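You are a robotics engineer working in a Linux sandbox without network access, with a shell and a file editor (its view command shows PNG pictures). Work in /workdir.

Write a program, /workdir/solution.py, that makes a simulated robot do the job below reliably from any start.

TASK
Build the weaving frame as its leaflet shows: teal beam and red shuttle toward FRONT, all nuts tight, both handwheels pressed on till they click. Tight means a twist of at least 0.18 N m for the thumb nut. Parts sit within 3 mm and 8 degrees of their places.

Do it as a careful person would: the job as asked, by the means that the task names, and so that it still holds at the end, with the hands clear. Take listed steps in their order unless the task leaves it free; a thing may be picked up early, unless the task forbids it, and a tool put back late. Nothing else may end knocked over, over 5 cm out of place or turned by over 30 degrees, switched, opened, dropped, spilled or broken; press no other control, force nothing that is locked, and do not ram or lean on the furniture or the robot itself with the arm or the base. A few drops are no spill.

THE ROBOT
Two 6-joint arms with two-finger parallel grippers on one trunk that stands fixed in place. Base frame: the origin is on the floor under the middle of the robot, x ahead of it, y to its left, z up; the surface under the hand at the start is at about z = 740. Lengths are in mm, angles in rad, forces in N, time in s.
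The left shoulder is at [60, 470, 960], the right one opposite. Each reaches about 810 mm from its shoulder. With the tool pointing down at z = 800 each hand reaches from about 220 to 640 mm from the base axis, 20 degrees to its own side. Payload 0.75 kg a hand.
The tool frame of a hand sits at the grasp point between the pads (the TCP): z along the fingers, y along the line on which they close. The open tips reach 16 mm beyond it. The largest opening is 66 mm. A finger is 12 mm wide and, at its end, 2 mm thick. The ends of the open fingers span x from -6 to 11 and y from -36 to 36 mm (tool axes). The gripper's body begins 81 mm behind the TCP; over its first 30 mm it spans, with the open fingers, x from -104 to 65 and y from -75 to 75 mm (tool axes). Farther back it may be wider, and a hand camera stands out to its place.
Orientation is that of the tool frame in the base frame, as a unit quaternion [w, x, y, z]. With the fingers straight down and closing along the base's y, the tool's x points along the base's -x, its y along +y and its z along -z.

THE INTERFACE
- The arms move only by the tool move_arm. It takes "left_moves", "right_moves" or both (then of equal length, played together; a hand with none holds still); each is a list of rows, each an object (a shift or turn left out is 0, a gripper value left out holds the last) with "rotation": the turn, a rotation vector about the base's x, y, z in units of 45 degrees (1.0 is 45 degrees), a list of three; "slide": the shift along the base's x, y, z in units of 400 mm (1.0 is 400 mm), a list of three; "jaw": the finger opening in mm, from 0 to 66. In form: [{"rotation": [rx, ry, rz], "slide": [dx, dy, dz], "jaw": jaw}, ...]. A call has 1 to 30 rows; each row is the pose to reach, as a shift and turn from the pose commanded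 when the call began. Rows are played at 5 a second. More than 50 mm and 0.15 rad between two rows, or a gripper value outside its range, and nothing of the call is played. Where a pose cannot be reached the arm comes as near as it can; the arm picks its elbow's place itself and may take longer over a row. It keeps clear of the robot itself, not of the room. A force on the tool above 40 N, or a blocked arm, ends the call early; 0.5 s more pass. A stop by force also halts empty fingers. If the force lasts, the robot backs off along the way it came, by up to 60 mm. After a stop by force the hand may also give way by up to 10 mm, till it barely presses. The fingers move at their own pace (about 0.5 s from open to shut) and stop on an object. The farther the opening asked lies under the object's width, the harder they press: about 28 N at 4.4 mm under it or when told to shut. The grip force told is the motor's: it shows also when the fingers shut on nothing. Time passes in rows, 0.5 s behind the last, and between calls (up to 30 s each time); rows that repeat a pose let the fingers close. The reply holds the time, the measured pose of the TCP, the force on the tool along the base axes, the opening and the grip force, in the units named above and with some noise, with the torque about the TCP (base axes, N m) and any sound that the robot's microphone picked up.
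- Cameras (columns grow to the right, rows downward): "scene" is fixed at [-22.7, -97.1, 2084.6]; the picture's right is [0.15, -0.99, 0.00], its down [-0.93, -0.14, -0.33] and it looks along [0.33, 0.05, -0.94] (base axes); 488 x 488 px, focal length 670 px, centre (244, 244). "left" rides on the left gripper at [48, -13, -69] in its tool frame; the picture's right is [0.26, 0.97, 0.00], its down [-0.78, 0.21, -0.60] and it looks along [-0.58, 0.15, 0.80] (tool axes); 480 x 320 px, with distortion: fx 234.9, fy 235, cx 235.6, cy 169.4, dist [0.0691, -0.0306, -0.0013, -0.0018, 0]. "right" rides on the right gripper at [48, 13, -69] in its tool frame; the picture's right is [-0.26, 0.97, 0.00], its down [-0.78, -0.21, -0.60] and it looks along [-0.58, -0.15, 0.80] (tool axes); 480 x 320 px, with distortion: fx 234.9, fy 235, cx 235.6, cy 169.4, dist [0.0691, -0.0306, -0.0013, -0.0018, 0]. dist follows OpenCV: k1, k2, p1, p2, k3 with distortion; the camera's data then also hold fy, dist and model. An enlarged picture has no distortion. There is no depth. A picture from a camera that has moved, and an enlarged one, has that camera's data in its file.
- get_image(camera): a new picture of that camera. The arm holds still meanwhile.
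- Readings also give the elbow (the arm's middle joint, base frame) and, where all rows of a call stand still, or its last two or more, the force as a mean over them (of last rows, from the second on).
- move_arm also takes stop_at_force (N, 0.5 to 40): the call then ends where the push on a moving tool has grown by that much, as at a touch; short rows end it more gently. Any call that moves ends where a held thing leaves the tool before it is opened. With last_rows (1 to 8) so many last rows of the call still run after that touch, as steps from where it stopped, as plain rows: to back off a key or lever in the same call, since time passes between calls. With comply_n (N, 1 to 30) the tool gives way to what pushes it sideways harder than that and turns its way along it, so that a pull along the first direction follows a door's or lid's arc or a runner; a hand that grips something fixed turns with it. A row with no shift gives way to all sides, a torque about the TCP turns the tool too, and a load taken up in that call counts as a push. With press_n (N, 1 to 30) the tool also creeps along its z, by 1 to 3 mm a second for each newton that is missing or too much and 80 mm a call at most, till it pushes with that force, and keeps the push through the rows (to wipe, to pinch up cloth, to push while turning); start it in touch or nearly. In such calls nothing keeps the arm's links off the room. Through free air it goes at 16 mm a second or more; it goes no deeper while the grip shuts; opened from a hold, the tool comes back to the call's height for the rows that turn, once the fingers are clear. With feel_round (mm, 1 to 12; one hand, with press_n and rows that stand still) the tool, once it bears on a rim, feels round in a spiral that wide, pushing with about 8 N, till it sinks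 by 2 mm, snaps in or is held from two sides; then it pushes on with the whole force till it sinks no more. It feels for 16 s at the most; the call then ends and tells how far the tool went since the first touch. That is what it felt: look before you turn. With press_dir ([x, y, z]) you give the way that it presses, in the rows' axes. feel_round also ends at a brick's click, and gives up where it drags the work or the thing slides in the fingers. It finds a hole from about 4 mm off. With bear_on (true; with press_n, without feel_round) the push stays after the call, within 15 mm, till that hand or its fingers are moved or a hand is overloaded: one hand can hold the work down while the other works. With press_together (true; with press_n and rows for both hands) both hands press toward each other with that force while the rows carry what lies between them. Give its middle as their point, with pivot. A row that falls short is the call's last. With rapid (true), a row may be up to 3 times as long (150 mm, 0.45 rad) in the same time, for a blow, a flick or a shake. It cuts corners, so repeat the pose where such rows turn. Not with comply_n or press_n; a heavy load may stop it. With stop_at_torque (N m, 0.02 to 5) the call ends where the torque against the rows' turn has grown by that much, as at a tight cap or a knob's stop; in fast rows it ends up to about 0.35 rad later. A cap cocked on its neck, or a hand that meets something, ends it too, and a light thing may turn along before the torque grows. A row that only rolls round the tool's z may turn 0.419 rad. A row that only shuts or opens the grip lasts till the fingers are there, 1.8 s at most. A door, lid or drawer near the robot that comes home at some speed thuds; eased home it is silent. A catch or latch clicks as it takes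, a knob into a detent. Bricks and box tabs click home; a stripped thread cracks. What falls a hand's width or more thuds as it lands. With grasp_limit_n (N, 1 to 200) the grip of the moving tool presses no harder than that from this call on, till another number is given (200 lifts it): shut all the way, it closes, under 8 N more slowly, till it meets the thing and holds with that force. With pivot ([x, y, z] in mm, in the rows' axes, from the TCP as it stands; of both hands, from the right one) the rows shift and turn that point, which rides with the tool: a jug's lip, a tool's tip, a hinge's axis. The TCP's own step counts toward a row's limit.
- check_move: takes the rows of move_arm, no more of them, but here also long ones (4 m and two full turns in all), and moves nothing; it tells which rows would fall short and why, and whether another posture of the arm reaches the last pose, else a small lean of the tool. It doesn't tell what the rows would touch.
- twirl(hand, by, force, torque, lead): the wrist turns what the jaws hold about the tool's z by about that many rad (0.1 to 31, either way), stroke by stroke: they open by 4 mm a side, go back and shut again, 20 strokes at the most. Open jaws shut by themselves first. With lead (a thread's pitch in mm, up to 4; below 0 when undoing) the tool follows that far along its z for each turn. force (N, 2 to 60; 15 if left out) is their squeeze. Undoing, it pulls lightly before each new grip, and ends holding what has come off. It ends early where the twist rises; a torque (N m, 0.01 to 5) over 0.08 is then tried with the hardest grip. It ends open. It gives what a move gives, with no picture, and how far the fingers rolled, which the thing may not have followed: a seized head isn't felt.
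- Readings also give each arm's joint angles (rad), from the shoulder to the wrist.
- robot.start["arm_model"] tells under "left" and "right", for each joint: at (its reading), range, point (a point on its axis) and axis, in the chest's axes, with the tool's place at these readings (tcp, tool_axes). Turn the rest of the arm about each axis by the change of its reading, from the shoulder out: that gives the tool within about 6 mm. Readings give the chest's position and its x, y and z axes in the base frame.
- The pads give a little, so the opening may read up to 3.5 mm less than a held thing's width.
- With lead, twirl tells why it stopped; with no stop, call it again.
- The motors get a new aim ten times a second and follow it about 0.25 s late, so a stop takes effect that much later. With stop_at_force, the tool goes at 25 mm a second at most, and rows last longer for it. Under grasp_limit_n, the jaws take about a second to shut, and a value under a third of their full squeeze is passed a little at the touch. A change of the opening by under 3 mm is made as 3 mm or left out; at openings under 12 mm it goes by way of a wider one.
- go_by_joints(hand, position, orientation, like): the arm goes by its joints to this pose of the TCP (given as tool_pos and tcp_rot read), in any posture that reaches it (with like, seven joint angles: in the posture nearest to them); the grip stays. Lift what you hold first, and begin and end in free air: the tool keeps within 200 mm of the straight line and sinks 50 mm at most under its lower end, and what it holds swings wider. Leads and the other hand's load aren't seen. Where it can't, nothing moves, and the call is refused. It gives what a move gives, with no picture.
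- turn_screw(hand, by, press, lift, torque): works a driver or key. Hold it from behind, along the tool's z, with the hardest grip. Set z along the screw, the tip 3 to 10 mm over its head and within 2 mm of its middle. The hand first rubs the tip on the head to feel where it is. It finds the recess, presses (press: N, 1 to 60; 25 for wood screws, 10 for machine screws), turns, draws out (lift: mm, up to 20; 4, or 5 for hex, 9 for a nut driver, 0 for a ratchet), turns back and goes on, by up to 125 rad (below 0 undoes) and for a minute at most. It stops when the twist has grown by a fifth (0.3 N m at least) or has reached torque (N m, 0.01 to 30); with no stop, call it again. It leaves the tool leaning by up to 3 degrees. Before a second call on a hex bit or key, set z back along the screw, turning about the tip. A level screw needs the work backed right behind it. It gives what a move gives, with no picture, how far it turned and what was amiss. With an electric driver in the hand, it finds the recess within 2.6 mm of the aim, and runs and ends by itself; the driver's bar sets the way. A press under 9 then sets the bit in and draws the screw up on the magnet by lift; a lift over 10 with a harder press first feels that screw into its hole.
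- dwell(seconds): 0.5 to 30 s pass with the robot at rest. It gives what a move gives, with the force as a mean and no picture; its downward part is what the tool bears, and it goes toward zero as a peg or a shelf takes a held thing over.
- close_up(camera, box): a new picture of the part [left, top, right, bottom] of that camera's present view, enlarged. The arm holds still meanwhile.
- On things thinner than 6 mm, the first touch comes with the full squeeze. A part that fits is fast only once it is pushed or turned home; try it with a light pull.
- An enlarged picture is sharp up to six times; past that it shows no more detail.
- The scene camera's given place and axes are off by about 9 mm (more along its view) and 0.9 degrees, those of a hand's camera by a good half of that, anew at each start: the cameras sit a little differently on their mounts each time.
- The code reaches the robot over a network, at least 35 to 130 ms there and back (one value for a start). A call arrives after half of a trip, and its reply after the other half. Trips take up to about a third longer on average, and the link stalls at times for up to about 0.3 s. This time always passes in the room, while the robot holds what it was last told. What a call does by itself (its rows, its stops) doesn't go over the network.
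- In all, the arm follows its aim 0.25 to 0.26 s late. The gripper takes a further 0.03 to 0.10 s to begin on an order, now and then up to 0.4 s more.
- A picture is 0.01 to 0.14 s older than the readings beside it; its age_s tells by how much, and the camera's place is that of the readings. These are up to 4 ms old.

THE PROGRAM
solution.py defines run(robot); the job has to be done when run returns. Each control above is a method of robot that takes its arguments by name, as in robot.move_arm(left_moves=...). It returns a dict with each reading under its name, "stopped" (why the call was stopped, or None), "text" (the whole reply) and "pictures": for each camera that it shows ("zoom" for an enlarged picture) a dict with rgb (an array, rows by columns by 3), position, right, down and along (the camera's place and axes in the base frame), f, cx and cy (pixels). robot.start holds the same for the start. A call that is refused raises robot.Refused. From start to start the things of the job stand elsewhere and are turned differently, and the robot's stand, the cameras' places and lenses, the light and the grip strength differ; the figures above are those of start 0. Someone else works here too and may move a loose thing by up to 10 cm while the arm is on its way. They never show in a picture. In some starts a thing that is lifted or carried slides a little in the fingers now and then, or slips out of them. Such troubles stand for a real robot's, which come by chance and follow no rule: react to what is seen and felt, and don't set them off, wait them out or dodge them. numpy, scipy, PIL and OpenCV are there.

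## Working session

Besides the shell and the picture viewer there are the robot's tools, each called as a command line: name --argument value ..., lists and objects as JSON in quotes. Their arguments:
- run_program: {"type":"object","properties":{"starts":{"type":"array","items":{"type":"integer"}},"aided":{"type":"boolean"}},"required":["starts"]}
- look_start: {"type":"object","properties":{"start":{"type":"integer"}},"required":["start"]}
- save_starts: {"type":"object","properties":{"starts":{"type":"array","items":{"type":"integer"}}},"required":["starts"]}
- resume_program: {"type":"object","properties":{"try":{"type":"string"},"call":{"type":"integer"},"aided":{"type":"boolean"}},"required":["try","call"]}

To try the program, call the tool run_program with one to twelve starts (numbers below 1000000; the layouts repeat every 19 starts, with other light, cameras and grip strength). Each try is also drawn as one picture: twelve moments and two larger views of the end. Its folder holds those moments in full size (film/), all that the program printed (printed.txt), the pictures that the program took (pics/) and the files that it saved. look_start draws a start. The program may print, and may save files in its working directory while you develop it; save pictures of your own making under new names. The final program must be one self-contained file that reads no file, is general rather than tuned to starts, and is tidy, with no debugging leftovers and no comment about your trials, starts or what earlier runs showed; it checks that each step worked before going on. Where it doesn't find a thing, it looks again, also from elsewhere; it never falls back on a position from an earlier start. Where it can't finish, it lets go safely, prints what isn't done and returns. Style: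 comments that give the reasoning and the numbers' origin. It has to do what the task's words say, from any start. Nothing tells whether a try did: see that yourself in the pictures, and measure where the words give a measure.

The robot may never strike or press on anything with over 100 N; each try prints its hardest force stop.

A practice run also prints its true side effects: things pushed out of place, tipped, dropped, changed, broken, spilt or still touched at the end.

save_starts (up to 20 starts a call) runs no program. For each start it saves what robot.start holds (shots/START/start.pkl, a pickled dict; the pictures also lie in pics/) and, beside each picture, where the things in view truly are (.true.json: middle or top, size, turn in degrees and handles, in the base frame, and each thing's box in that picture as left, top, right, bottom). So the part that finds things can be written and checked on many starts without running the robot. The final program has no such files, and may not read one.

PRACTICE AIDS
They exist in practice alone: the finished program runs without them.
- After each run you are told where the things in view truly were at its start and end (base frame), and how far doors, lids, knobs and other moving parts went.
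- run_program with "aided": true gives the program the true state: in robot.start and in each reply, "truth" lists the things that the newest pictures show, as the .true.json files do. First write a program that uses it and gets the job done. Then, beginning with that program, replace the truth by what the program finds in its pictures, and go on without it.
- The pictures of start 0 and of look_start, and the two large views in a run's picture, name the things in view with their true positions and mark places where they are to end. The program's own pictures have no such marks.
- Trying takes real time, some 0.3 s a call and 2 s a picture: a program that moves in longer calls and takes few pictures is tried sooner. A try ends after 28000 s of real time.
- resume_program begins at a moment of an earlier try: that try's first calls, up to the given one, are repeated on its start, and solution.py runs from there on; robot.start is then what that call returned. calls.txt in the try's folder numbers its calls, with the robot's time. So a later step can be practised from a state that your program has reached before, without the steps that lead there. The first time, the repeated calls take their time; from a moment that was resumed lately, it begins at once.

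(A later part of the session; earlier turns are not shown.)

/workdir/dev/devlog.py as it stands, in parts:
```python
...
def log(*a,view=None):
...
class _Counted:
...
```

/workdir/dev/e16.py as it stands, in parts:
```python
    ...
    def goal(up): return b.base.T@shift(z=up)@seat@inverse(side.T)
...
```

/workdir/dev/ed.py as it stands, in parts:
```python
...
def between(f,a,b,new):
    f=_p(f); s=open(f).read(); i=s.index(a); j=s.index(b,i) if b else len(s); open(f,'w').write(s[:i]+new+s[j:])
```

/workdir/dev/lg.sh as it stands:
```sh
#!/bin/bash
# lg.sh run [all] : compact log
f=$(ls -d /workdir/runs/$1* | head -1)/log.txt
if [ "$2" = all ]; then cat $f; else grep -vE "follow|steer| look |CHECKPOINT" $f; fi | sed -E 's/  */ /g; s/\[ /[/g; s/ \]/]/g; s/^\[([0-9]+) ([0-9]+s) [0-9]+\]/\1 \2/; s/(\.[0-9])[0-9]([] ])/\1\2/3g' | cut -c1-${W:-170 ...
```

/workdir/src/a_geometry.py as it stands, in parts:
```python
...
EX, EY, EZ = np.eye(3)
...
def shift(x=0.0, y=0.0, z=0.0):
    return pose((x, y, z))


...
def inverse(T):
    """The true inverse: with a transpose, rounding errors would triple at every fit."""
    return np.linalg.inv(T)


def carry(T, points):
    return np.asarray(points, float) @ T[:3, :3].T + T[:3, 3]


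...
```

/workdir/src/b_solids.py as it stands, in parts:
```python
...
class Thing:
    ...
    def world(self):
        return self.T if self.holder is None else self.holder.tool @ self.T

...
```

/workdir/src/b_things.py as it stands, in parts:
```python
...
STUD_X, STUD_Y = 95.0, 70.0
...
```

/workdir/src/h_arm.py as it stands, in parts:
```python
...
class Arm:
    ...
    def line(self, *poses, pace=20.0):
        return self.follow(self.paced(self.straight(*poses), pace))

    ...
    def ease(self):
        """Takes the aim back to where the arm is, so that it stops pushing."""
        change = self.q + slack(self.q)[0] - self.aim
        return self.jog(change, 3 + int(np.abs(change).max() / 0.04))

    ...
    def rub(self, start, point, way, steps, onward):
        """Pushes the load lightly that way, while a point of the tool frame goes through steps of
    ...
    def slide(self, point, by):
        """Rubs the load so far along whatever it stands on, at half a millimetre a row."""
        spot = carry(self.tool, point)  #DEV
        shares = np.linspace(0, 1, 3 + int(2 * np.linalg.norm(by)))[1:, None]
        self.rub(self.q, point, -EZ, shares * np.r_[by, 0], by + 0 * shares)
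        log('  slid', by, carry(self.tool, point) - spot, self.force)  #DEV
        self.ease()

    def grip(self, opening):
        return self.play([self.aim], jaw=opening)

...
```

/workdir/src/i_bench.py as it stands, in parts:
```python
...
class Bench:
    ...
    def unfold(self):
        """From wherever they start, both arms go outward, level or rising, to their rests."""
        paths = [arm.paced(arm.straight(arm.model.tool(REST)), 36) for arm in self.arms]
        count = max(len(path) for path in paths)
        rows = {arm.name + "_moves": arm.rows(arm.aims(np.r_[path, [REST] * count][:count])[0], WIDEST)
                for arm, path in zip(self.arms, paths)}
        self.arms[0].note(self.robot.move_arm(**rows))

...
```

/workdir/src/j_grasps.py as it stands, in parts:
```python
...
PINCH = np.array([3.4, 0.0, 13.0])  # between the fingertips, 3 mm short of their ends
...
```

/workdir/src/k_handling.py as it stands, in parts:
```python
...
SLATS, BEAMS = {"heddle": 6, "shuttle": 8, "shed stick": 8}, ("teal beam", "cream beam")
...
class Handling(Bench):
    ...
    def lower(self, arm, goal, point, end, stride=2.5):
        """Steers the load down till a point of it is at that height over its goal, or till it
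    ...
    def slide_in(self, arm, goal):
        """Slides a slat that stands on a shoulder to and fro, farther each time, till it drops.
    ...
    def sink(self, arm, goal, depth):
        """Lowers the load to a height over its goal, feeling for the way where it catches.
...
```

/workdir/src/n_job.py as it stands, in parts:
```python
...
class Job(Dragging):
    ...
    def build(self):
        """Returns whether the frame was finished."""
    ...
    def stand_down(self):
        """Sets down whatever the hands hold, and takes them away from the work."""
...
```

View /workdir/pics/a.png

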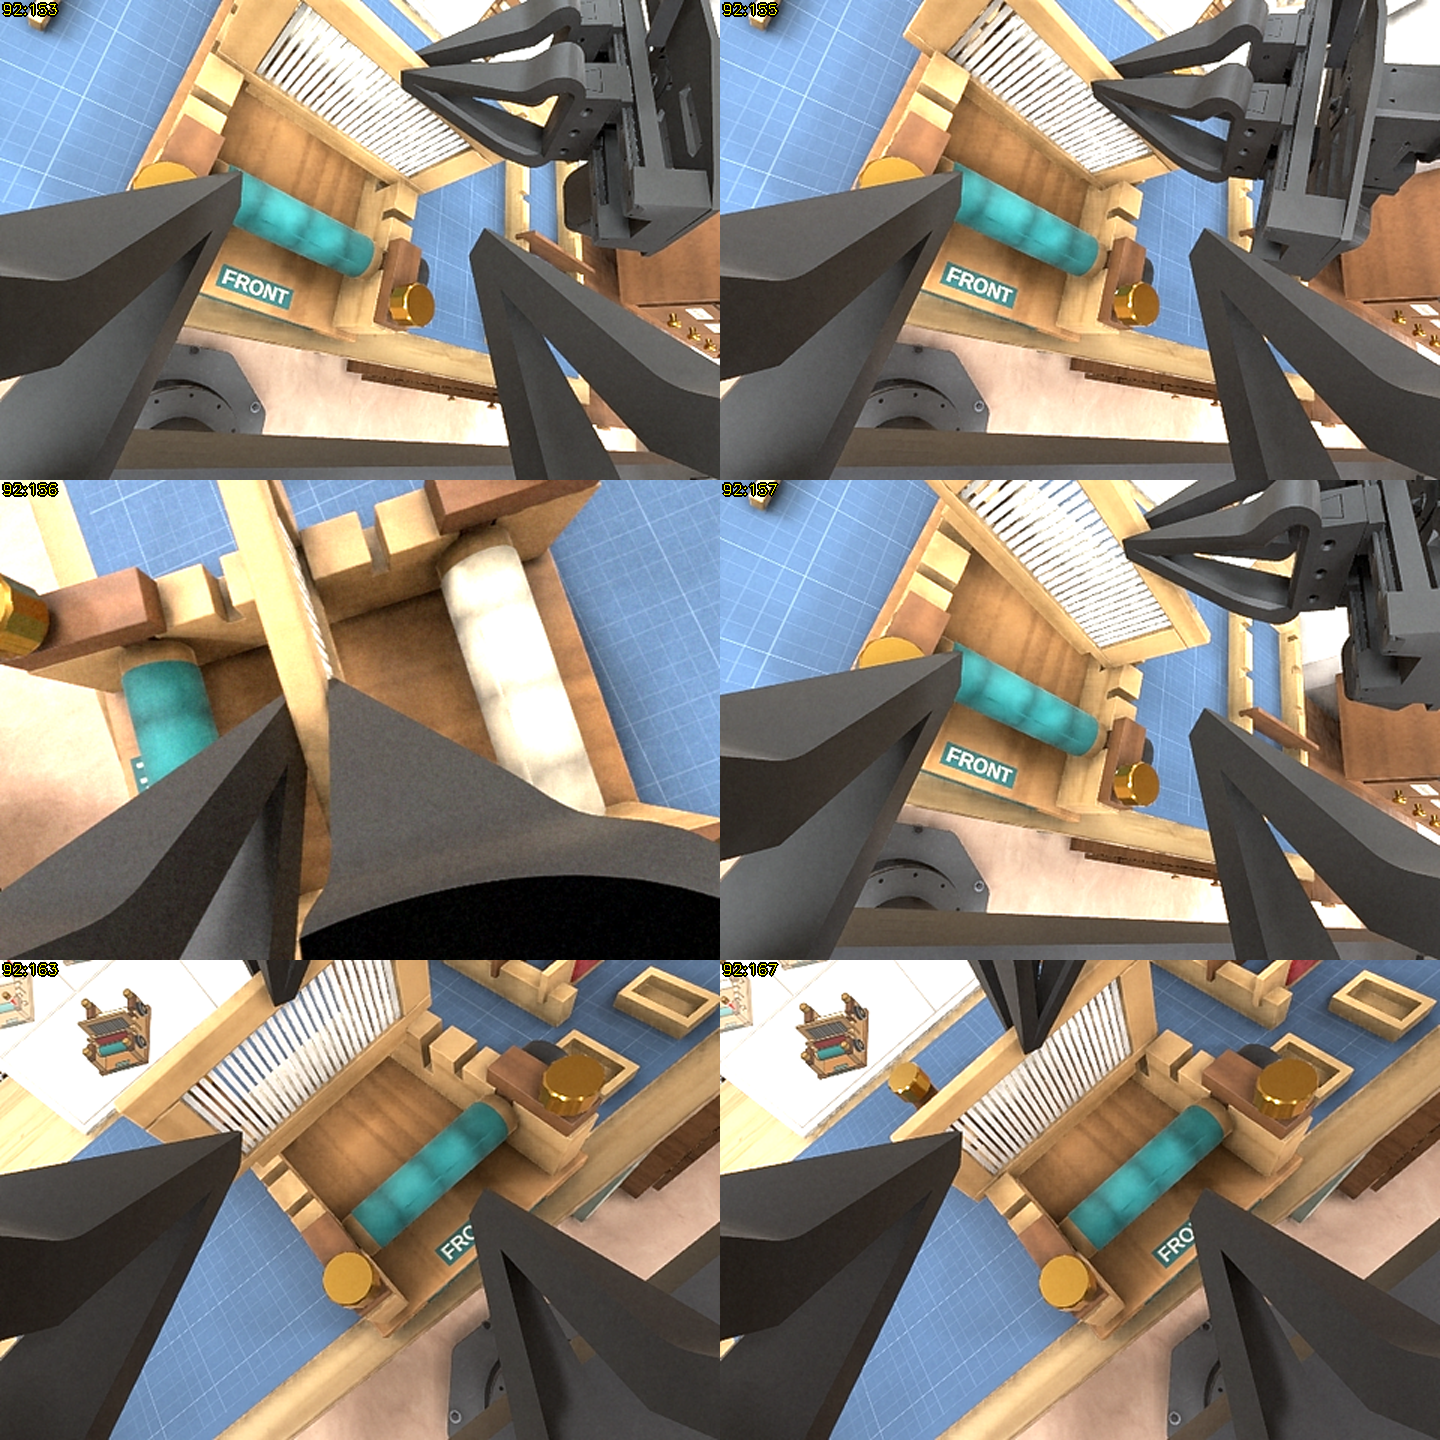

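```bash
cd /workdir; cat src/h_arm.py
```

```text
# ======================================================================================
# Moving an arm. Paths are lists of joint readings, one for each row of move_arm.
# ======================================================================================

# Limits with room for slack and zero errors; they also keep elbow and wrist from going
# straight, where the controller loses its way.
SAFE_LOW = np.array([-1.5, -1.5, 0.45, -2.0, 0.35, -2.98])
SAFE_HIGH = np.array([2.2, 1.19, 2.9, 2.0, 2.1, 2.98])
# The controller keeps the hand 29 mm off the edge (x, z) of the arms' plate, by check_move.
PLATE_EDGE, PLATE_MARGIN = np.array([152.0, 831.0]), 31.0
HAND_CORNERS = np.r_[BODY.corners, list(itertools.product((-2, 8), both(35), [FINGER_TIP]))]
# N m for each rad that a joint's aim leads, from the forces read with the hand held fast.
STIFFNESS = np.array([83.0, 240.0, 245.0, 50.0, 100.0, 30.0])
RUB = 4.0  # N; the frame slides at 9
WIDEST = 66.0
WHOLE_PICTURE = [0, 0, 480, 320]
# In some postures an arm is a millimetre or two off its calibration.
POSTURE_DOUBT = np.diag([0.8 ** 2] * 3 + [0.002 ** 2] * 3)


def slack(q):
    """A joint sags under the arm's weight and sticks till its aim is well ahead. The lead
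    (aim less reading) at the middle of that band and the band's half width, as measured
    by reversing each joint in many postures."""
    return (np.array([0, -12 - 13 * q[1], -9.5, 8 * q[3], 0, 0]) / 1000,
            np.array([4.3, 9.5 + 6.5 * q[1], 8.5, 3, 2.4, 6]) / 1000)


class Trouble(Exception):
    """A step did not come out as it should. A thing or a place may be named that is in doubt."""

    def __init__(self, message, suspect=None, place=None):
        super().__init__(message)
        self.suspect, self.place = suspect, place


class Arm:
    def __init__(self, robot, name):
        self.robot, self.name = robot, name
        self.side = 1 if name == "left" else -1
        self.model = Calibration(self.side, pose())  # in the robot's frame, till the mat is found
        self.other = self.load = self.tint = None
        self.heard = []
        self.bias = pose()  # what the last picture added to the calibration, for moves near by
        self.read(robot.start)
        self.aim = self.q + slack(self.q)[0]  # the robot does not tell it, so it is reckoned

    def read(self, reply):
        # The robot lists a dummy third joint. Its angles come in steps of 1.5 mrad; the
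        # tool's place comes in steps of 0.1 mm, and refines them.
        q = np.delete(np.array(reply[self.name + "_joint angles"], float), 2)
        rotation = Rotation.from_quat(np.roll(reply[self.name + "_tcp_rot"], -1)).as_matrix()
        T = links(self.side, q)[3]
        slopes = gap(T, links(self.side, q + 1e-5 * np.eye(6))[3]) / 1e-5
        weighted = slopes / np.repeat([0.05, 0.0006], 3) ** 2
        self.q = q + np.linalg.solve(weighted @ slopes.T + np.eye(6) / 0.0005 ** 2,
                                     weighted @ gap(T, pose(reply[self.name + "_tool_pos"], rotation)))
        self.opening = reply[self.name + "_width"]
        self.force, self.torque = (self.model.stand()[:3, :3] @ reply[self.name + key]
                                   for key in ("_ft_force", "_wrist_torque"))

    def sense(self):
        """After a stop, the robot has moved its aim. The force and the torque that it reads
        come from the motors, and so tell how far each aim leads."""
        self.aim = self.q + slack(self.q)[0] - self.leads(np.zeros(3), self.force, self.torque)

    def slopes(self, point):
        """How a point of the tool frame shifts, and the tool turns, with each joint."""
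        tools = self.bias @ self.model.tool(np.r_[[self.q], self.q + 1e-5 * np.eye(6)]) @ pose(point)
        return gap(tools[0], tools[1:]).T / 1e-5

    def leads(self, point, force, torque=np.zeros(3)):
        """The joints are springs: how far their aims have to lead, so that a point of the tool
        frame pushes with that force, and in no other direction."""
        slopes = self.slopes(point)
        return (force @ slopes[:3] / 1000 + torque @ slopes[3:]) / STIFFNESS

    @property
    def tool(self):
        return self.bias @ self.model.tool(self.q)

    @property
    def shoulder(self):
        return carry(self.model.stand(), SHOULDER * (1, self.side, 1))

    def spare(self, q):
        """How far these readings stay inside the arm's limits, in rad. Toward the plate that
        carries the arms, 150 mm count as one."""
        _, elbow, wrist, tool = links(self.side, q)
        forearm = carry(self.model.stand(), np.linspace(elbow[..., :3, 3], wrist[..., :3, 3], 6))
        fouls = ((forearm[..., 0] > CUPBOARD[0] - 20) & (forearm[..., 1] < CUPBOARD[1] + 20)).any(0)
        hand = HAND_CORNERS @ tool[..., [0, 2], :3].swapaxes(-1, -2) + tool[..., None, [0, 2], 3]
        off_plate = np.linalg.norm((hand - PLATE_EDGE).clip(0), axis=-1).min(-1) - PLATE_MARGIN
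        return np.minimum(np.minimum(q - SAFE_LOW, SAFE_HIGH - q).min(-1), off_plate / 150) - 9 * fouls

    def reaches(self, poses):
        return self.spare(self.model.joints(poses))

    def outline(self):
        """Points on the hand and its load, in the tool frame."""
        parts = [BODY_SKIN, finger_points(self.opening)]
        if self.load is not None:
            parts.append(carry(self.load.T, SKINS[self.load.name]))
        return np.concatenate(parts)

    def off_other(self, poses, points):
        """How near these points of the tool frame come to the other hand, at each pose."""
        T = inverse(self.other.tool) @ poses
        moved = points[::3] @ T[:, :3, :3].swapaxes(1, 2) + T[:, None, :3, 3]
        beyond = [np.maximum(solid.corners.min(0) - moved, moved - solid.corners.max(0)).clip(0)
                  for solid in BODY.solids + fingers_shape(self.other.opening).solids]
        return np.linalg.norm(beyond, axis=-1).min((0, 2))

    def off_other_arm(self, q):
        """How near the middle lines of the two forearms and wrists come, at these readings."""
        def spine(arm, q):
            _, elbow, wrist, tool = (T[..., :3, 3] for T in links(arm.side, q))
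            return np.r_[np.linspace(elbow, wrist, 5), np.linspace(wrist, tool, 5)[1:3]]

        return np.linalg.norm(spine(self, q)[:, :, None] - spine(self.other, self.other.q), axis=3).min((0, 2))

    def riders(self, tool):
        riders = [(Thing("fingers", fingers_shape(self.opening)), tool)]
        return riders + ([] if self.load is None else [(self.load, tool @ self.load.T)])

    def rows(self, aims, jaw=None):
        steps = gap(links(self.side, self.aim)[3], links(self.side, np.array(aims))[3])
        self.aim = aims[-1]
        grip = {} if jaw is None else {"jaw": float(np.clip(jaw, 0, WIDEST))}
        return [{"slide": list(step[:3] / 400), "rotation": list(step[3:] / (np.pi / 4)), **grip}
                for step in steps]

    def listen(self, reply):
        for line in reply["text"].splitlines():
            if line.startswith("heard"):
                self.heard += re.findall("snap|click|pop", line)
        return reply

    def note(self, reply):
        """Takes in a reply's readings for both arms."""
        for arm in (self, self.other):
            arm.read(reply)
        return self.listen(reply)

    def play(self, aims, jaw=None, others=(), **options):
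        """Runs through these aims, in as many calls as it takes, unless a call is stopped.
        The other arm's aims, if there are any, are played together with them."""
        arms = {self: aims, self.other: others} if len(others) else {self: aims}
        for first in range(0, len(aims), 30):
            before = {arm: arm.aim for arm in arms}
            rows = {arm.name + "_moves": arm.rows(some[first:first + 30], jaw) for arm, some in arms.items()}
            try:
                reply = self.note(self.robot.move_arm(**rows, **options))
            except self.robot.Refused as refusal:
                for arm in arms:
                    arm.aim = before[arm]
                raise Trouble(f"a move was refused: {refusal}") from None
            if reply["stopped"] or "out of reach" in reply["text"]:
                for arm in arms:
                    arm.sense()
            if reply["stopped"]:
                break
        return reply

    def aims(self, path, edge=None):
        """Aims for a path: each joint is led to the edge of its band, the way it is going.
        Also returns the edges at the end."""
        middle, half = slack(self.q)
        edge = (self.aim - self.q - middle) / half if edge is None else edge
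        edge, last, aims = np.clip(edge, -1, 1), self.q, []
        for q in path:
            edge, last = np.clip(edge + (q - last) / 0.003, -1, 1), q
            middle, half = slack(q)
            aims.append(q + middle + edge * half)
        return aims, edge

    def follow(self, path, jaw=None):
        """Runs a path through free air."""
        (aims, edge), start = self.aims(path), self.q
        # An arm that has been pushed away may stand more than a row's length off its aim.
        aims[:1] = np.linspace(self.aim, aims[0], 2 + int(np.abs(aims[0] - self.aim).max() / 0.07))[1:]
        reply = self.play(aims, jaw)
        # Near full stretch, the controller falls behind its rows.
        if not reply["stopped"] and size_of(gap(*links(self.side, np.array([self.q, path[-1]]))[3]))[0] > 5:
            log('   lagging', gap(self.tool, self.bias @ self.model.tool(path[-1])) * [1, 1, 1, 1e3, 1e3, 1e3], self.q)  #DEV
            reply = self.play([self.aim] * 5)
        if not reply["stopped"] and np.linalg.norm(self.force * (1, 1, 2)) < 16:
            # A joint that has come along freely is at its band's edge; that corrects the reckoning.
            middle, half = slack(self.q)
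            self.aim = np.where(np.abs(self.q - start) > 0.006, self.q + middle + edge * half, self.aim)
        log('   follow', self.name, len(path), gap(self.tool, self.bias @ self.model.tool(path[-1])) * [1, 1, 1, 1e3, 1e3, 1e3], self.force)  #DEV
        return reply

    def paced(self, knots, pace):
        """A path through joint knots, eased at both ends. pace: mm a row at the most; a turn
        of 0.1 rad counts as 36 mm, which keeps rows within 50 mm and 0.15 rad."""
        knots = np.array([self.q] + list(knots))
        fine = np.concatenate([np.linspace(a, b, 2 + int(np.abs(b - a).max() / 0.03))[1:]
                               for a, b in zip(knots, knots[1:])])
        fine = np.r_[[self.q], fine]
        tools = links(self.side, fine)[3]
        steps = gap(tools[:-1], tools[1:])
        lengths = np.maximum(np.linalg.norm(steps[:, :3], axis=1),
                             360 * np.linalg.norm(steps[:, 3:], axis=1)) + 1e-9
        way = np.r_[0, np.cumsum(lengths)]
        count = int(np.ceil(way[-1] / pace)) + 2 * (way[-1] > 12)
        speeds = np.minimum(np.minimum(np.arange(count) + 1, count - np.arange(count)) / 2.5, 1)
        marks = np.cumsum(speeds) / speeds.sum() * way[-1]
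        return np.stack([np.interp(marks, way, column) for column in fine.T], 1)

    def straight(self, *poses):
        """Joint knots along straight lines through these tool poses."""
        knots = []
        for start, end in zip((self.tool,) + poses, poses):
            step = gap(start, end)
            shares = np.linspace(0, 1, 2 + int(max(size_of(step)) / 8))[1:]
            knots += [nudge(start, step * share) for share in shares]
        return self.model.joints(inverse(self.bias) @ np.array(knots))

    def line(self, *poses, pace=20.0):
        return self.follow(self.paced(self.straight(*poses), pace))

    def jog(self, change, rows=1):
        """Adds to the aim of each joint."""
        return self.play(np.linspace(self.aim, self.aim + change, rows + 1)[1:])

    @property
    def rolled(self):
        """The hand's turn about its own axis, clockwise as seen from behind."""
        return -self.side * self.q[5]

    def roll(self, by):
        return self.jog(-self.side * by * np.eye(6)[5], int(abs(by) / 0.4) + 1)

    def ease(self):
        """Takes the aim back to where the arm is, so that it stops pushing."""
        change = self.q + slack(self.q)[0] - self.aim
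        return self.jog(change, 3 + int(np.abs(change).max() / 0.04))

    def home_in(self, T, within=2.5, tries=4):
        """Corrects the pose till the readings put the tool that near. Returns the miss."""
        for _ in range(tries):
            far, turned = size_of(gap(self.tool, T))
            if far < within and turned < within / 2:
                break
            self.line(T)
        return size_of(gap(self.tool, T))[0]

    def fine(self, point, steps):
        """Joint changes that shift a point of the tool frame, and turn the tool about the
        upright, by steps of (x, y, z, turn). Waist and elbow stick within 3 to 4 mm, so they
        are left alone: the shoulder sets the height, and the light wrist does the rest."""
        free = np.eye(6)[[1, 3, 4, 5]]
        return steps @ np.linalg.inv(self.slopes(point)[[0, 1, 2, 5]] @ free.T).T @ free

    def steer(self, T, point, rise=False):
        """One fine step that brings a point of the tool frame, and the tool's turn about the
        upright, to where they are at pose T."""
        miss = gap(self.tool @ pose(point), T @ pose(point))[[0, 1, 2, 5]]
        log('   steer', gap(self.tool @ pose(point), T @ pose(point)) * [1, 1, 1, 1e3, 1e3, 1e3], 1e3 * (self.aim - self.q), self.force)  #DEV
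        miss[2] = miss[2] if rise else min(miss[2], 0)
        change = self.fine(point, miss * (0.7, 0.7, 0.8, 0.7))  # the wrist creeps on a little
        # To reverse, the shoulder's aim has to cross its whole band first.
        middle, half = slack(self.q)
        lead, way = (self.aim - self.q - middle)[1], -np.sign(miss[2])
        if lead * way < 0 and abs(miss[2]) > 0.1:
            change[1] += 0.8 * way * half[1] - lead
        return self.jog(change)

    def rub(self, start, point, way, steps, onward):
        """Pushes the load lightly that way, while a point of the tool frame goes through steps of
        (x, y, z, turn) from where it is at these readings. onward: where each step is heading."""
        middle, half = slack(start)
        edges = np.clip(self.fine(point, np.c_[onward + 0.6 * way, 0 * steps[:, 0]]) / 0.0006, -1, 1)
        # The soft arm would only bend, were it not led on against the load's friction.
        forces = RUB * (way + 0.25 * onward / np.linalg.norm(onward, axis=1, keepdims=True).clip(1))
        self.play(start + self.fine(point, steps) + middle + edges * half + self.leads(point, forces))

    def feel_in(self, point, way, wag=0.0, calls=3):
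        """The load stands on the rim of its hole or slot. Rubs a point of the tool frame round in
        a spiral, its turns 0.7 mm apart, till it sinks that way. With wag, it also turns to and
        fro by so many rad for each mm. Returns whether it sank."""
        start, spot = self.q, carry(self.tool, point)
        across = unit(np.cross(way, (1, 1, 1)))
        across = np.array([across, np.cross(way, across)])
        for turns in np.linspace(0, 6, 73)[1:].reshape(3, -1, 1)[:calls]:
            angles, radii = 2 * np.pi * turns, 0.7 * turns
            steps = np.c_[radii * np.c_[np.cos(angles), np.sin(angles)] @ across,
                          wag * radii * np.sin(0.63 * angles)]
            self.rub(start, point, way, steps, radii * np.c_[-np.sin(angles), np.cos(angles)] @ across)
            sunk = (carry(self.tool, point) - spot) @ way > 2.5
            log('  rubbed', radii[-1], carry(self.tool, point) - spot, steps[-1], self.force)  #DEV
            if sunk:
                break
        self.ease()
        return sunk

    def slide(self, point, by):
        """Rubs the load so far along whatever it stands on, at half a millimetre a row."""
        spot = carry(self.tool, point)  #DEV
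        shares = np.linspace(0, 1, 3 + int(2 * np.linalg.norm(by)))[1:, None]
        self.rub(self.q, point, -EZ, shares * np.r_[by, 0], by + 0 * shares)
        log('  slid', by, carry(self.tool, point) - spot, self.force)  #DEV
        self.ease()

    def grip(self, opening):
        return self.play([self.aim], jaw=opening)

    def shoot(self, box=WHOLE_PICTURE):
        """An enlarged picture has no distortion, so even the whole view is taken as one."""
        return self.listen(self.robot.close_up(camera=self.name, box=list(box)))["pictures"]["zoom"]

    def look(self, picture=None):
        """A view from where the hand is, placed by the mat's grid where it shows. Every
        such view also improves the arm's calibration."""
        picture = self.shoot() if picture is None else picture
        # The camera's given pose is finer than the joint readings, which are rounded.
        self.q = joints_for(self.side, camera_pose(picture) @ inverse(nominal_mount(self.side)))
        view = View(picture, self.model.camera(self.q), self.tint)
        self.tint, expected = view.tint, view.T
        spread = self.model.camera_doubt(self.q)
        unsure = np.trace(spread[:3, :3]) > 2.0 ** 2  # then it may be half a cell off
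        doubt = trace_grid(view, 25 * spread) if np.trace(spread[3:, 3:]) < 0.012 ** 2 else None
        if doubt is None and unsure:
            view.T = guess_from_grid(view)
            doubt = trace_grid(view, np.diag([10.0 ** 2] * 3 + [0.05 ** 2] * 3))
        if doubt is not None and unsure:
            count_cells(view, expected, spread + doubt)
        miss = gap(expected, view.T)
        view.placed = doubt is not None and miss @ np.linalg.solve(spread + doubt, miss) < 120
        if view.placed:
            self.model.learn(self.q, view.T, doubt)
            expected = self.model.camera(self.q)
            share = POSTURE_DOUBT @ np.linalg.inv(POSTURE_DOUBT + doubt)
            self.bias = nudge(expected, share @ gap(expected, view.T)) @ inverse(expected)
        view.T = self.bias @ self.model.camera(self.q)
        view.riders = self.riders(self.tool) + self.other.riders(self.other.tool)
        view.riders.append((Thing("body", BODY), self.other.tool))
        log('look', self.name, view.placed, np.round(miss * [1, 1, 1, 1e3, 1e3, 1e3], 1), doubt is not None and round(float(miss @ np.linalg.solve(spread + doubt, miss))), np.trace(spread[:3, :3]) ** .5, view=view)  #DEV
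        return view
```

```bash
cd /workdir/dev; cat slat.py; python slat.py 062; cat e44.py; cat /tmp/dryA.txt | grep -v ^PLAN
```

```text
import sys,re,glob
names=sys.argv[2].split(',') if len(sys.argv)>2 else ['heddle','shuttle','shed stick']
for f in sorted(glob.glob(f'/workdir/runs/{sys.argv[1]}*/log.txt')):
    cur=None; out=[]
    for l in open(f):
        l=re.sub(r' +',' ',l)
        m=re.search(r'MOVE (.*?) (left|right) ',l)
        if m:
            cur=m.group(1) if m.group(1) in names else None
            if cur: out.append(f'\n   {cur[:4]} {m.group(2)[0]}:')
        if not cur: continue
        if ' watch ' in l: out.append('W'+re.search(r'\[ ?([\d.]*) ?\]$',l.strip()).group(1)[:3])
        m=re.search(r'peck \d+ height (\S+) (\w+)',l)
        if m: out.append(f'p{float(m.group(1)):.0f}'+'T'*(m.group(2)=='True'))
        m=re.search(r'lowered (\S+) of (\S+)',l)
        if m and float(m.group(1))>float(m.group(2))+1.5: out.append(f's{float(m.group(1)):.0f}')
        if 'rubbed' in l: out.append('r')
        if 'SEATED?' in l: out.append('?')
        if 'TROUBLE' in l: out.append('!'+l.split('TROUBLE')[1].strip()[-14:])
    print(f.split('/')[-2],''.join(o if o[0]=='\n' else ' '+o for o in out)[:900])
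062_start88 
   hedd r: W2.7 p53T p29 p20 ?
   shut r: W3.3 p37T p15 p8 s2 s2 s2 ? ?
   shed r: W6.3 p35T p16 p6 s6 s6 s6 s6 s5 r r r p6T p14 p7 s4 s4 s3 s3 ? ? ? ? ? ? ? ? ? ? ? ? ? ? ? ? ? ? ? ? ?
062_start89 
   hedd r: W2.8 p53 p29 p19 s8 ?
   shed r: W6.6 p40 p16 p6 s4 s4 s4 s3 s3 r r r p3 p15 p7 s5 s4 s3 s3 s2 ? ?
   shut r: W3.3 p35T p16 p8 s4 ? ? ? ? ? ? ? ? ? ? ? ? ? ? ? ? ? ? ? ? ? ? ?
062_start90 
   hedd r: W3.2 p53T p30 p20 s4 s2 ?
   shut r: W2.7 p45T p14 p5 ? ?
   shed r: W6.1 p34T p16 p7 ? ? ? ? ? ? ? ? ? ? ? ? ? ? ? ? ? ? ? ? ?
062_start91 
   hedd r: W2.8 p51T p30 p21 ?
   shed r: W4.4 p40T p15 p6 ?
   shut r: W2.9 p38 p12 p7 ? ? ? ? ? ? ? ? ? ? ? ? ? ? ? ? ? ? ? ? ?
062_start92 
   hedd r: W3.2 p50T p24 s4 s4 s4 s4 s11 r r r s10 r s6 s4 s6 s3 s10 r r r p10 p30T !in the fingers
   hedd r: W3. p51T p29 p22 s3 s4 s3 s3 ? ? ? ? !t in its place
   hedd l: W2.8 p55 p29 p23 s2 s2 ?
   shut r: W3.0 p41T p14 p7 ? ?
   shed r: W5. p33T p15 p4 ? ? ? ? ? ? ? ? ? ? ? ? ? ? ? ? ? ? ? ?
062_start93 
   hedd r: W3.2 p59 p28 p22 ?
   shut r: W3.4 p33T p16 p8 ? ?
   shed r: W4.0 p37T p19T p14 p7 ? ? ? ? ? ? ? ? ? ? ? ? ? ? ? ? ? ? ? ?
062_start94 
   hedd r: W2.9 p51 p29 p23 ?
   shed r: W6.2 p33T p14T p15 p6 ? ?
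   shut r: W3.2 p37T p16 p7 ? ? ? ? ? ? ? ? ? ? ? ? ? ? ? ? ? ? ? ?
062_start95 
   hedd r: W2.9 p49T p28 s26 r p19 s2 s2 s3 ?
   shut r: W3.2 p38T p13 p7T p13 p7T s5 ?
   shed r: W8.1 p39T p13 p6 ? ? ? ? ? ? ? ? ? ? ? ? ? ? ? ? ? ? ? ? ? ? ?
062_start96 
   hedd r: W3.0 p48T p30 p20 ?
   shut r: W6.7 p34T p15 p3 s2 ? ?
   shed r: W2.7 p37 p13 p7 ? ? ? ? ? ? ? ? ? ? ? ? ? ? ? ? ? ? ? ?
062_start97 
   hedd r: W2.8 p49T p29 p21 ?
   shut r: W3.2 p35T p15 p8 ? ?
   shed r: W5.3 p38T p14 p7 ? ? ? ? ? ? ? ? ? ? ? ? ? ? ? ? ? ? ? ? ?
062_start98 
062_start99 
   hedd r: W3.1 p53T p30 p23 ?
   shut r: W3.3 p36T p16 s11 r r p7 ? ?
   shed r: W7.6 p36 p13 p7 ? ? ? ? ? ? ? ? ? ? ? ? ? ? ? ? ? ? ? ? ?
def run(robot):
    job = Job(_Counted(robot)); _LOG['bench'] = job
    job.seats = [s for s in job.seats if s.name == 'side' or s.name in SLATS]
    plain = job.insert; offs = itertools.cycle([3, -3, 5, -5, 0, 2.2, -2.2])
    for _ in range(int(abs(robot.start['left_tool_pos'][0]) * 10) % 7): next(offs)
    def insert(move):
        off = next(offs) if move.part.name in SLATS else 0
        _LOG['inject'] = np.r_[off * job.base.T[:3, 1], 0, 0, 0]; log('INJECT', off)
        return plain(move)
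    job.insert = insert
    job.unfold()
    print(job.build())
    job.stand_down()
062_start89 rsi D Ps rsi rte rcr lca Pn Pn Pn rca D lca D D Pc Pc Pc rca lnu rnu rnu Pn lnu rwh(2.2) rwh(3.7) rhe rsh rsh 0 [23s]
062_start91 lsi lsi rte Pn Pn Pn D rcr lca lca lca lca lnu lnu D lnu lnu rwh(0.1) rwh(1.2) D rhe rsh rsh 0 [17s]
```

```bash
cd /workdir/dev; W=150 ./lg.sh 062_start88 | awk '/MOVE shed/{f=1} f' | grep -v "measure base" | head -44;  W=150 ./lg.sh 062_start89 | awk '/MOVE shed/{f=1} f' | grep -v "measure base" | head -42; ps aux | grep t97 | head -3; cat /tmp/dryA.txt | tail -5
```

```text
1043 1564s MOVE shed stick right 3.92 to [30. 0.] lean [0. 0. -1.]
1046 1572s measure shed stick 1 tries 0 0.87 [0.02 1.1 0.0 3.5 8.9 2.9]
1046 1572s odd 0.0
1050 1576s reached [-0.44 -0.19 -1.1]
1051 1577s gripped 4.8 6
1053 1579s measure shed stick 1 tries 2 0.72 [0.72 0.7 2.1 37.7 -0.0 -4.9]
1055 1590s watch 10 [6.37]
1058 1596s measure shed stick 1 tries 12 0.39 [-0.24 0.5 -1.4 10.9 -0.9 -2.3]
1058 1596s peck 0 height 35.33 True [2.62 1.8 -35.3 -0.2 -6.2 10.7]
1070 1606s lowered 15.66 of 15.5 owed 1.12 [0.5 0.8 -15.6 16.8 -7.5 -1.0] [-4. -5.2 0.7]
1072 1606s measure shed stick 1 tries 12 0.38 [-0.2 0.35 -1.2 1.1 0. -3.6]
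1072 1606s peck 1 height 15.71 False [0.71 0.0 -15.7 16.0 -7.2 1.7]
1082 1616s lowered 6.47 of 7.5 owed 2.86 [-0.0 0.8 -6.4 27.5 -9.3 -1.0] [1.9 3.3 6.3]
1084 1616s measure shed stick 1 tries 12 0.4 [-0.32 0.79 -0.6 35.8 -2.8 -10.2]
1084 1616s peck 2 height 6.4 False [0.35 0.34 -6.4 25.9 -9.3 -3.5]
1087 1620s lowered 6.48 of 0.0 owed 4.88 [-0.4 0.7 -6.4 26.9 -9.6 -0.6] [-3.2 -5.9 7.1]
1088 1623s slid [0.45 4.98 0.] [0.2 1.9 -0.2] [-4.1 -5.4 9.8]
1094 1628s lowered 6.48 of 0 owed 8.1 [-0.62 -0.4 -6.4 3.4 0.3 -1.2] [-6.1 -8.3 7.1]
1095 1632s slid [-0.71 -7.78 -0.] [-1.0 -4.2 -0.5] [2.9 6.6 7.3]
1101 1637s lowered 6.16 of 0 owed 7.52 [-0.1 -0.5 -6.1 -1.9 3.1 -0.6] [1.3 2.3 11.8]
1102 1642s slid [0.73 8.02 0.] [0.7 5.4 -0.3] [-3.1 -7. 8.4]
1106 1645s lowered 5.59 of 0 owed 4.33 [0.1 -0.7 -5.5 -1.0 1.5 -0.1] [1.9 2.8 8.]
1108 1653s slid [-1.53 -16.76 -0.0] [-1.6 -11.5 -2.3] [1.2 4.9 1.7]
1113 1658s lowered 5.16 of 0 owed 4.79 [0.1 -0.9 -5.1 -2.2 1.0 -2.3] [0.4 3.2 11.5]
1114 1663s rubbed [1.4] [0.08 0.25 -0.1] [0.9 -0.9 0. 0.0] [2.4 4. 11.1]
1115 1669s rubbed [2.8] [0.51 0.76 -0.3] [1.9 -1.9 0. -0.] [-0.0 -1.3 6.7]
1116 1674s rubbed [4.2] [0.25 0.48 -0.5] [2.9 -2.9 0. -0.0] [-1.6 -2.4 4.5]
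1119 1675s measure shed stick 1 tries 12 0.42 [-0.03 0.2 -0.3 -2.2 0.3 1.8]
1119 1675s peck 3 height 6.44 True [0.67 0.4 -6.4 73.2 -2.1 33.3]
1121 1680s lagging [2.48 -0.11 6.0 4.2 -6.9 -1.9] [0.9 0.9 0.7 0.0 1.4 -0.5]
1128 1686s lowered 13.53 of 15.5 owed 0.26 [0.4 1.8 -13.5 14.6 -2.0 0.1] [-2.4 -2.7 0.1]
1130 1686s measure shed stick 1 tries 12 0.38 [0.08 0.7 -0.2 44.2 -3.6 -5.5]
1130 1686s peck 4 height 13.84 False [0.87 0.2 -13.8 13.2 -1.5 3.3]
1137 1693s lowered 6.65 of 7.5 owed 4.25 [0.2 0.7 -6.6 17.2 -0.9 -3.2] [-5.2 -5. 1.7]
1139 1693s measure shed stick 1 tries 12 0.39 [0. 1.02 -0.0 68.1 -5.3 -5.8]
1139 1693s peck 5 height 6.67 False [0.4 0.11 -6.6 16.2 -0.4 -5.9]
1143 1698s lowered 4.09 of 0.0 owed 3.82 [-0.4 0.7 -4.0 17.9 -1.4 0.3] [-3.4 -3.5 8.2]
1144 1700s slid [0.45 4.98 0.0] [0.1 3.5 0.0] [-2.4 -4.5 7.2]
1151 1706s lowered 3.96 of 0 owed 5.79 [-0.4 0.1 -3.9 5.7 2.1 2.2] [-0.9 -2.2 8.3]
1152 1710s slid [-0.71 -7.79 -0.0] [-0.6 -6.5 -1.1] [0.6 4.9 3.9]
1159 1716s lowered 2.84 of 0 owed 7.52 [-0.1 -0.1 -2.8 4.4 1.0 0.7] [-3.5 -3.8 8.9]
1160 1722s slid [1.07 11.85 0.0] [-0.1 1. 0.1] [-4.3 -8.1 12.5]
1168 1729s lowered 3.38 of 0 owed 11.2 [-0.19 -0.0 -3.3 5.1 0.2 0.7] [-6.4 -8.1 8.4]
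1169 1733s slid [-0.66 -7.28 -0.0] [-0.9 -1.0 -2.7] [3.4 7.2 1.2]
1166 1810s MOVE shed stick right 2.84 to [30. 0.] lean [0. 0. -1.]
1170 1827s measure shed stick 1 tries 0 0.91 [0.41 0.9 -0.1 2.7 -2.6 1.7]
1170 1827s odd 0.0
1174 1832s reached [-0.45 -0.75 -0.4]
1175 1833s gripped 5.0 6
1177 1834s measure shed stick 1 tries 1 0.75 [0.6 0.78 0.7 37.3 -0.4 2.0]
1178 1841s watch 58 [6.6]
1181 1845s measure shed stick 1 tries 12 0.46 [0.21 0.5 0.4 2.7 -23.4 -2.5]
1181 1845s peck 0 height 39.56 False [0.01 2.2 -39.5 2.0 -0.0 -7.7]
1188 1852s lowered 15.79 of 15.5 owed 0.72 [-0.6 -0.2 -15.7 6.1 5.2 -0.8] [-0.2 -0.5 0.7]
1190 1852s measure shed stick 1 tries 12 0.42 [0.59 0.5 0.0 1.6 -16.0 -0.5]
1190 1852s peck 1 height 15.64 False [-1.87 -0.3 -15.6 4.3 4.5 -0.8]
1195 1857s lowered 6.25 of 7.5 owed 0 [0.8 0.54 -6.2 15.0 -3.9 0.3] [-2.0 -4.3 0.8]
1197 1857s measure shed stick 1 tries 12 0.41 [0.36 0.4 -0.3 1.0 -11.1 3.6]
1197 1857s peck 2 height 6.21 False [-0.33 0.2 -6.2 13.5 -4.6 3.1]
1203 1863s lowered 3.92 of 0.0 owed 6.5 [1.24 -0.3 -3.9 22.9 -5.8 -0.3] [-6.2 -5.3 7.3]
1204 1865s slid [4.97 0.53 -0.0] [0.0 -0.0 -0.1] [-8.1 -8.1 6.9]
1209 1870s lowered 3.6 of 0 owed 6.1 [0.13 -0.04 -3.6 1.4 -1.2 0.0] [-3.8 -4.5 8.1]
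1210 1873s slid [-5. -0.53 0.01] [-0.2 -0.3 -0.0] [2.5 -1.2 4.4]
1217 1878s lowered 3.64 of 0 owed 9.15 [-0.1 -0.3 -3.6 5.0 -1.8 -1.2] [-4.3 -6.4 8.5]
1218 1883s slid [9.06 0.97 -0.0] [0.4 0.1 -0.2] [-10.8 -10.4 10.9]
1224 1888s lowered 3.4 of 0 owed 7.72 [-0.01 -0.2 -3.4 0.0 -0.1 -0.0] [-5.7 -8.2 9.7]
1225 1893s slid [-9.17 -0.98 0.0] [-0.6 -0.5 -0.] [3.7 0.7 4.3]
1232 1899s lowered 3.3 of 0 owed 9.29 [-0.01 -0.6 -3.3 1.6 -0.6 -1.2] [-5.1 -5.4 9.2]
1233 1904s rubbed [1.4] [-0.01 -0.11 -0.0] [0.9 -0.9 0. 0.0] [0.5 0.7 9.5]
1234 1909s rubbed [2.8] [0.1 -0.05 -0.19] [1.9 -1.9 0. -0.] [-0.1 -0.8 8.8]
1235 1915s rubbed [4.2] [0.62 -0.13 -0.5] [2.9 -2.9 0. -0.0] [-1.7 -0.8 5.7]
1238 1916s measure shed stick 1 tries 12 0.42 [0.54 0.1 0.1 0.3 -9.7 17.2]
1238 1916s peck 3 height 2.96 False [2.04 1.0 -2.9 64. -1.6 20.0]
1253 1930s lowered 15.75 of 15.5 owed 7.07 [0.7 1.1 -15.7 11.0 0.2 2.3] [-3.4 -3.1 2.7]
1255 1930s measure shed stick 1 tries 12 0.42 [0.58 0.7 -0.5 1.1 -15.4 10.8]
1255 1930s peck 4 height 15.43 False [0.69 0.8 -15.4 9.0 -0.8 1.0]
1260 1935s lowered 7.19 of 7.5 owed 0 [-0.77 0.7 -7.1 9.7 -1.3 0.3] [-3.0 -4.0 0.6]
1262 1935s measure shed stick 1 tries 12 0.45 [0.17 0.3 0.5 -1.4 12.5 11.3]
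1262 1935s peck 5 height 7.23 False [-2.09 0.4 -7.2 7.4 -2.3 -0.9]
1269 1942s lowered 5.42 of 0.0 owed 6.7 [-0.07 -0.2 -5.4 4.2 -18.2 2.4] [-1.6 -1.0 7.3]
1270 1945s slid [4.97 0.53 -0.0] [3.7 0.2 -1.3] [-0.6 0.2 5.8]
1279 1952s lowered 3.83 of 0 owed 12.32 [-0.6 -0.1 -3.8 -4.2 -2.2 1.7] [-0.4 -2.8 5.3]
1280 1957s slid [-9.57 -1.02 0.0] [-7.3 -1.0 -0.9] [3.2 1.5 2.4]
1288 1964s lowered 3.19 of 0 owed 11.45 [-0.7 -0.4 -3.1 -2.1 2.6 -1.7] [-1.3 -2.8 3.]
1289 1969s slid [10.85 1.16 -0.0] [0.8 0.5 -0.3] [-7.1 -4.0 12.7]
1298 1976s lowered 2.92 of 0 owed 12.69 [-0. 0.0 -2.9 -2.2 0.6 0.2] [-5.9 -5.5 5.6]
agent     7816  0.0  0.0   7696  3256 ?        S    02:17   0:00 timeout 3000 python t97.py 062_start89 062_start91 062_start95 062_start96 062_start98 060_start87 062_start88 062_start90 062_start92 062_start93
agent     8008  0.0  0.0   4320  2688 ?        S    02:20   0:00 grep t97
PLAN [(0, 37, -34), (-50, 108, -75), (-47, 129, -61)] ['nut'] 28.0
PLAN [(-3, 45, -39), (-69, 84, -81), (-62, 106, -76), (-50, 122, -61)] [] 29.73
PLAN [(-36, 125, -35)] [] 9.5
PLAN [(-36, -10, -25)] [] 6.88
062_start91 lsi lsi rte Pn Pn Pn D rcr lca lca lca lca lnu lnu D lnu lnu rwh(0.1) rwh(1.2) D rhe rsh rsh 0 [17s]
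```

```bash
cd /workdir/dev; cat ed.py; grep -n "HAND" ../src/c_kinematics.py | head -3; cat > /tmp/x.py <<'E'
from ed import *
between('h_arm','    def slide(self, point, by):','    def grip(self, opening):','''    def slide(self, point, by, drop):
        """Rubs the load along whatever it stands on, 2 mm a call, till it has gone so far or sunk
        so far. Returns whether it was held back first: then the hand lags or is levered up."""
        start, spot, calls = self.q, carry(self.tool, point), int(np.linalg.norm(by) / 2) + 1
        for shares in np.linspace(0, 1, 4 * calls + 1)[1:].reshape(calls, 4, 1):
            self.rub(start, point, -EZ, shares * np.r_[by, 0], by + 0 * shares)
            gone = carry(self.tool, point) - spot
            held = gone[2] > 1 or np.linalg.norm((shares[-1] * by - gone)[:2]) > 4.5
            log('   sliding', shares[-1] * by, gone, self.force)  #DEV
            if held or gone[2] < -drop:
                break
        log('  slid', by, gone, held, self.force)  #DEV
        self.ease()
        return held

''')
between('k_handling','    def slide_in(self, arm, goal):','    def sink(self, arm, goal, depth):','''    def slide_in(self, arm, goal):
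        """A slat that stands on a shoulder has swung in the fingers till its other end is down.
        Slides it to and fro, farther each time, till it drops or its low shoulder strikes a side;
        there it swings back about that end. Returns its height."""
        part, along, stops = arm.load, self.base.T[:3, 1], []
        start, lever = carry(arm.tool, PINCH), carry(inverse(part.T), PINCH)[2] / STUD_Y

        def state():
            return (carry(arm.tool, PINCH) - start) @ along, part.world[2, 3] - goal[2, 3]

        # With one end down, the hand may be as little as 2 mm too high. At 20 mm, an end would
        # leave its slot.
        for mark, low_enough in ((6, 1.3), (-6, 1.3), (10, 2.5), (-10, 2.5)):
            place, height = state()
            if height < low_enough:
                break
            if arm.slide(PINCH, (mark - place) * along, height - 1):
                place, height = state()
                stops.append((np.sign(mark), place))
                arm.slide(PINCH, -np.sign(mark) * max(height, 0.5) * lever * along, height - 1)
            # Held fast both ways, it is between the sides, and only a finger bears on something.
            if any(way != other and abs(a - b) < 3 for (way, a), (other, b) in itertools.combinations(stops, 2)):
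                return 0.0
            self.lower(arm, shift(z=-state()[1]) @ part.world, np.zeros(3), 0, 2.0)
        return state()[1]

''')
E
PYTHONPATH=. python /tmp/x.py; cat > e45.py <<'E'
def run(robot):
    job = Job(_Counted(robot)); _LOG['bench'] = job
    job.seats = [s for s in job.seats if s.name == 'side' or s.name in SLATS]
    plain = job.insert
    def truth(name):
        rep = job.robot.get_image(camera='scene'); t = {x['name']: x for x in rep.get('truth', [])}
        if not _LOG.get('told'): _LOG['told'] = 1; log('TRUTHKEYS', rep.get('truth'))
        return t
    def insert(move):
        if move.part.name not in SLATS: return plain(move)
        offs = [2.2, -2.2, 4, -4, 6, -6] if move.part.name == 'heddle' else [2.5, -2.5, -5, 5][:4 if move.part.name == 'shed stick' else 2]
        for k, off in enumerate(offs):
            _LOG['inject'] = np.r_[off * job.base.T[:3, 1], 0, 0, 0]; log('INJECT', move.part.name, off)
            try: result = plain(move)
            finally: _LOG['inject'] = np.zeros(6)
            log('RESULT', move.part.name, off, [(n, v) for n, v in truth(move.part.name).items() if move.part.name[:4] in n])
            if k < len(offs) - 1:
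                move.arm.line(shift(z=45) @ move.arm.tool, pace=8)
        return result
    job.insert = insert
    job.unfold()
    print(job.build())
    job.stand_down()
E
cat /tmp/dryA.txt | grep -v ^PLAN; cat ../shots/0/pics/*scene.true.json | head -c 1500
```

```text
def _p(f): return f if f.startswith('/') else '/workdir/src/'+f+('' if f.endswith('.py') else '.py')
def sub(f,a,b,n=1):
    f=_p(f); s=open(f).read(); assert a in s,(f,a); open(f,'w').write(s.replace(a,b,n))
def between(f,a,b,new):
    f=_p(f); s=open(f).read(); i=s.index(a); j=s.index(b,i) if b else len(s); open(f,'w').write(s[:i]+new+s[j:])
7:UPPER_ARM, FOREARM, HAND = np.array([60.0, 0.0, 300.0]), 300.0, 199.8
28:    return shoulder, elbow, wrist, wrist @ hinge(2, -side * q[..., 5]) @ shift(z=HAND)
34:    w = T[..., :3, 3] - T[..., :3, 2] * HAND - SHOULDER * (1, side, 1)
062_start89 rsi D Ps rsi rte rcr lca Pn Pn Pn rca D lca D D Pc Pc Pc rca lnu rnu rnu Pn lnu rwh(2.2) rwh(3.7) rhe rsh rsh 0 [23s]
062_start91 lsi lsi rte Pn Pn Pn D rcr lca lca lca lca lnu lnu D lnu lnu rwh(0.1) rwh(1.2) D rhe rsh rsh 0 [17s]
062_start95 lsi Pn Pn Pc D lsi rte rcr lca lca lca !no way to bring the cap to its place 1 [115s]
062_start96 lsi Pn Pn D lsi rte rcr lca lca lca D Pc Pc rca lnu lnu rnu D Pn rnu rwh(2.6) D D rwh(2.9) rhe rsh rsh 0 [46s]
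{"time_s": 0.0, "things": [{"name": "frame base", "centre": [515.0, -30.0, 790.0], "size": [172.0, 230.0, 82.0], "yaw": -90.0, "tilt": 0, "foot_top_z": [749.0, 831.0], "box": [197, 149, 293, 268]}, {"name": "frame side", "centre": [520.0, 125.0, 771.0], "size": [20.0, 220.0, 45.0], "yaw": -91.0, "tilt": 0, "foot_top_z": [749.0, 794.0], "box": [158, 144, 189, 248]}, {"name": "frame side", "centre": [520.0, 187.0, 771.0], "size": [20.0, 220.0, 45.0], "yaw": -89.0, "tilt": 0, "foot_top_z": [749.0, 794.0], "box": [129, 141, 160, 244]}, {"name": "teal cloth beam", "centre": [507.0, -282.0, 771.0], "size": [27.0, 27.0, 175.0], "yaw": 0.0, "tilt": 90, "foot_top_z": [757.0, 785.0], "box": [383, 224, 408, 237]}, {"name": "cream warp beam", "centre": [573.0, -282.0, 771.0], "size": [27.0, 27.0, 175.0], "yaw": 0.0, "tilt": 90, "foot_top_z": [757.0, 785.0], "box": [360, 191, 410, 209]}, {"name": "bearing cap", "centre": [462.0, 250.0, 760.0], "size": [20.0, 56.0, 18.0], "yaw": 6.0, "tilt": 0, "foot_top_z": [751.0, 769.0], "box": [97, 209, 125, 221]}, {"name": "bearing cap", "centre": [563.0, 339.0, 754.0], "size": [20.0, 56.0, 18.0], "yaw": 9.0, "tilt": 23, "foot_top_z": [734.0, 773.0], "box": [68, 159, 91, 173]}, {"name": "bearing cap", "centre": [549.0, 87.0, 756.0], "size": [20.0, 56.0, 18.0], "yaw": -85.0, "tilt": 9, "foot_top_z": [743.0, 770.0], "box": [189, 175, 201, 200]}, {"name": "bearing cap", "centre": [611.0, 277.0, 760.0], "size": [20.0, 56.0, 18.0], "yaw": 0.0, "tilt": 0, "
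```

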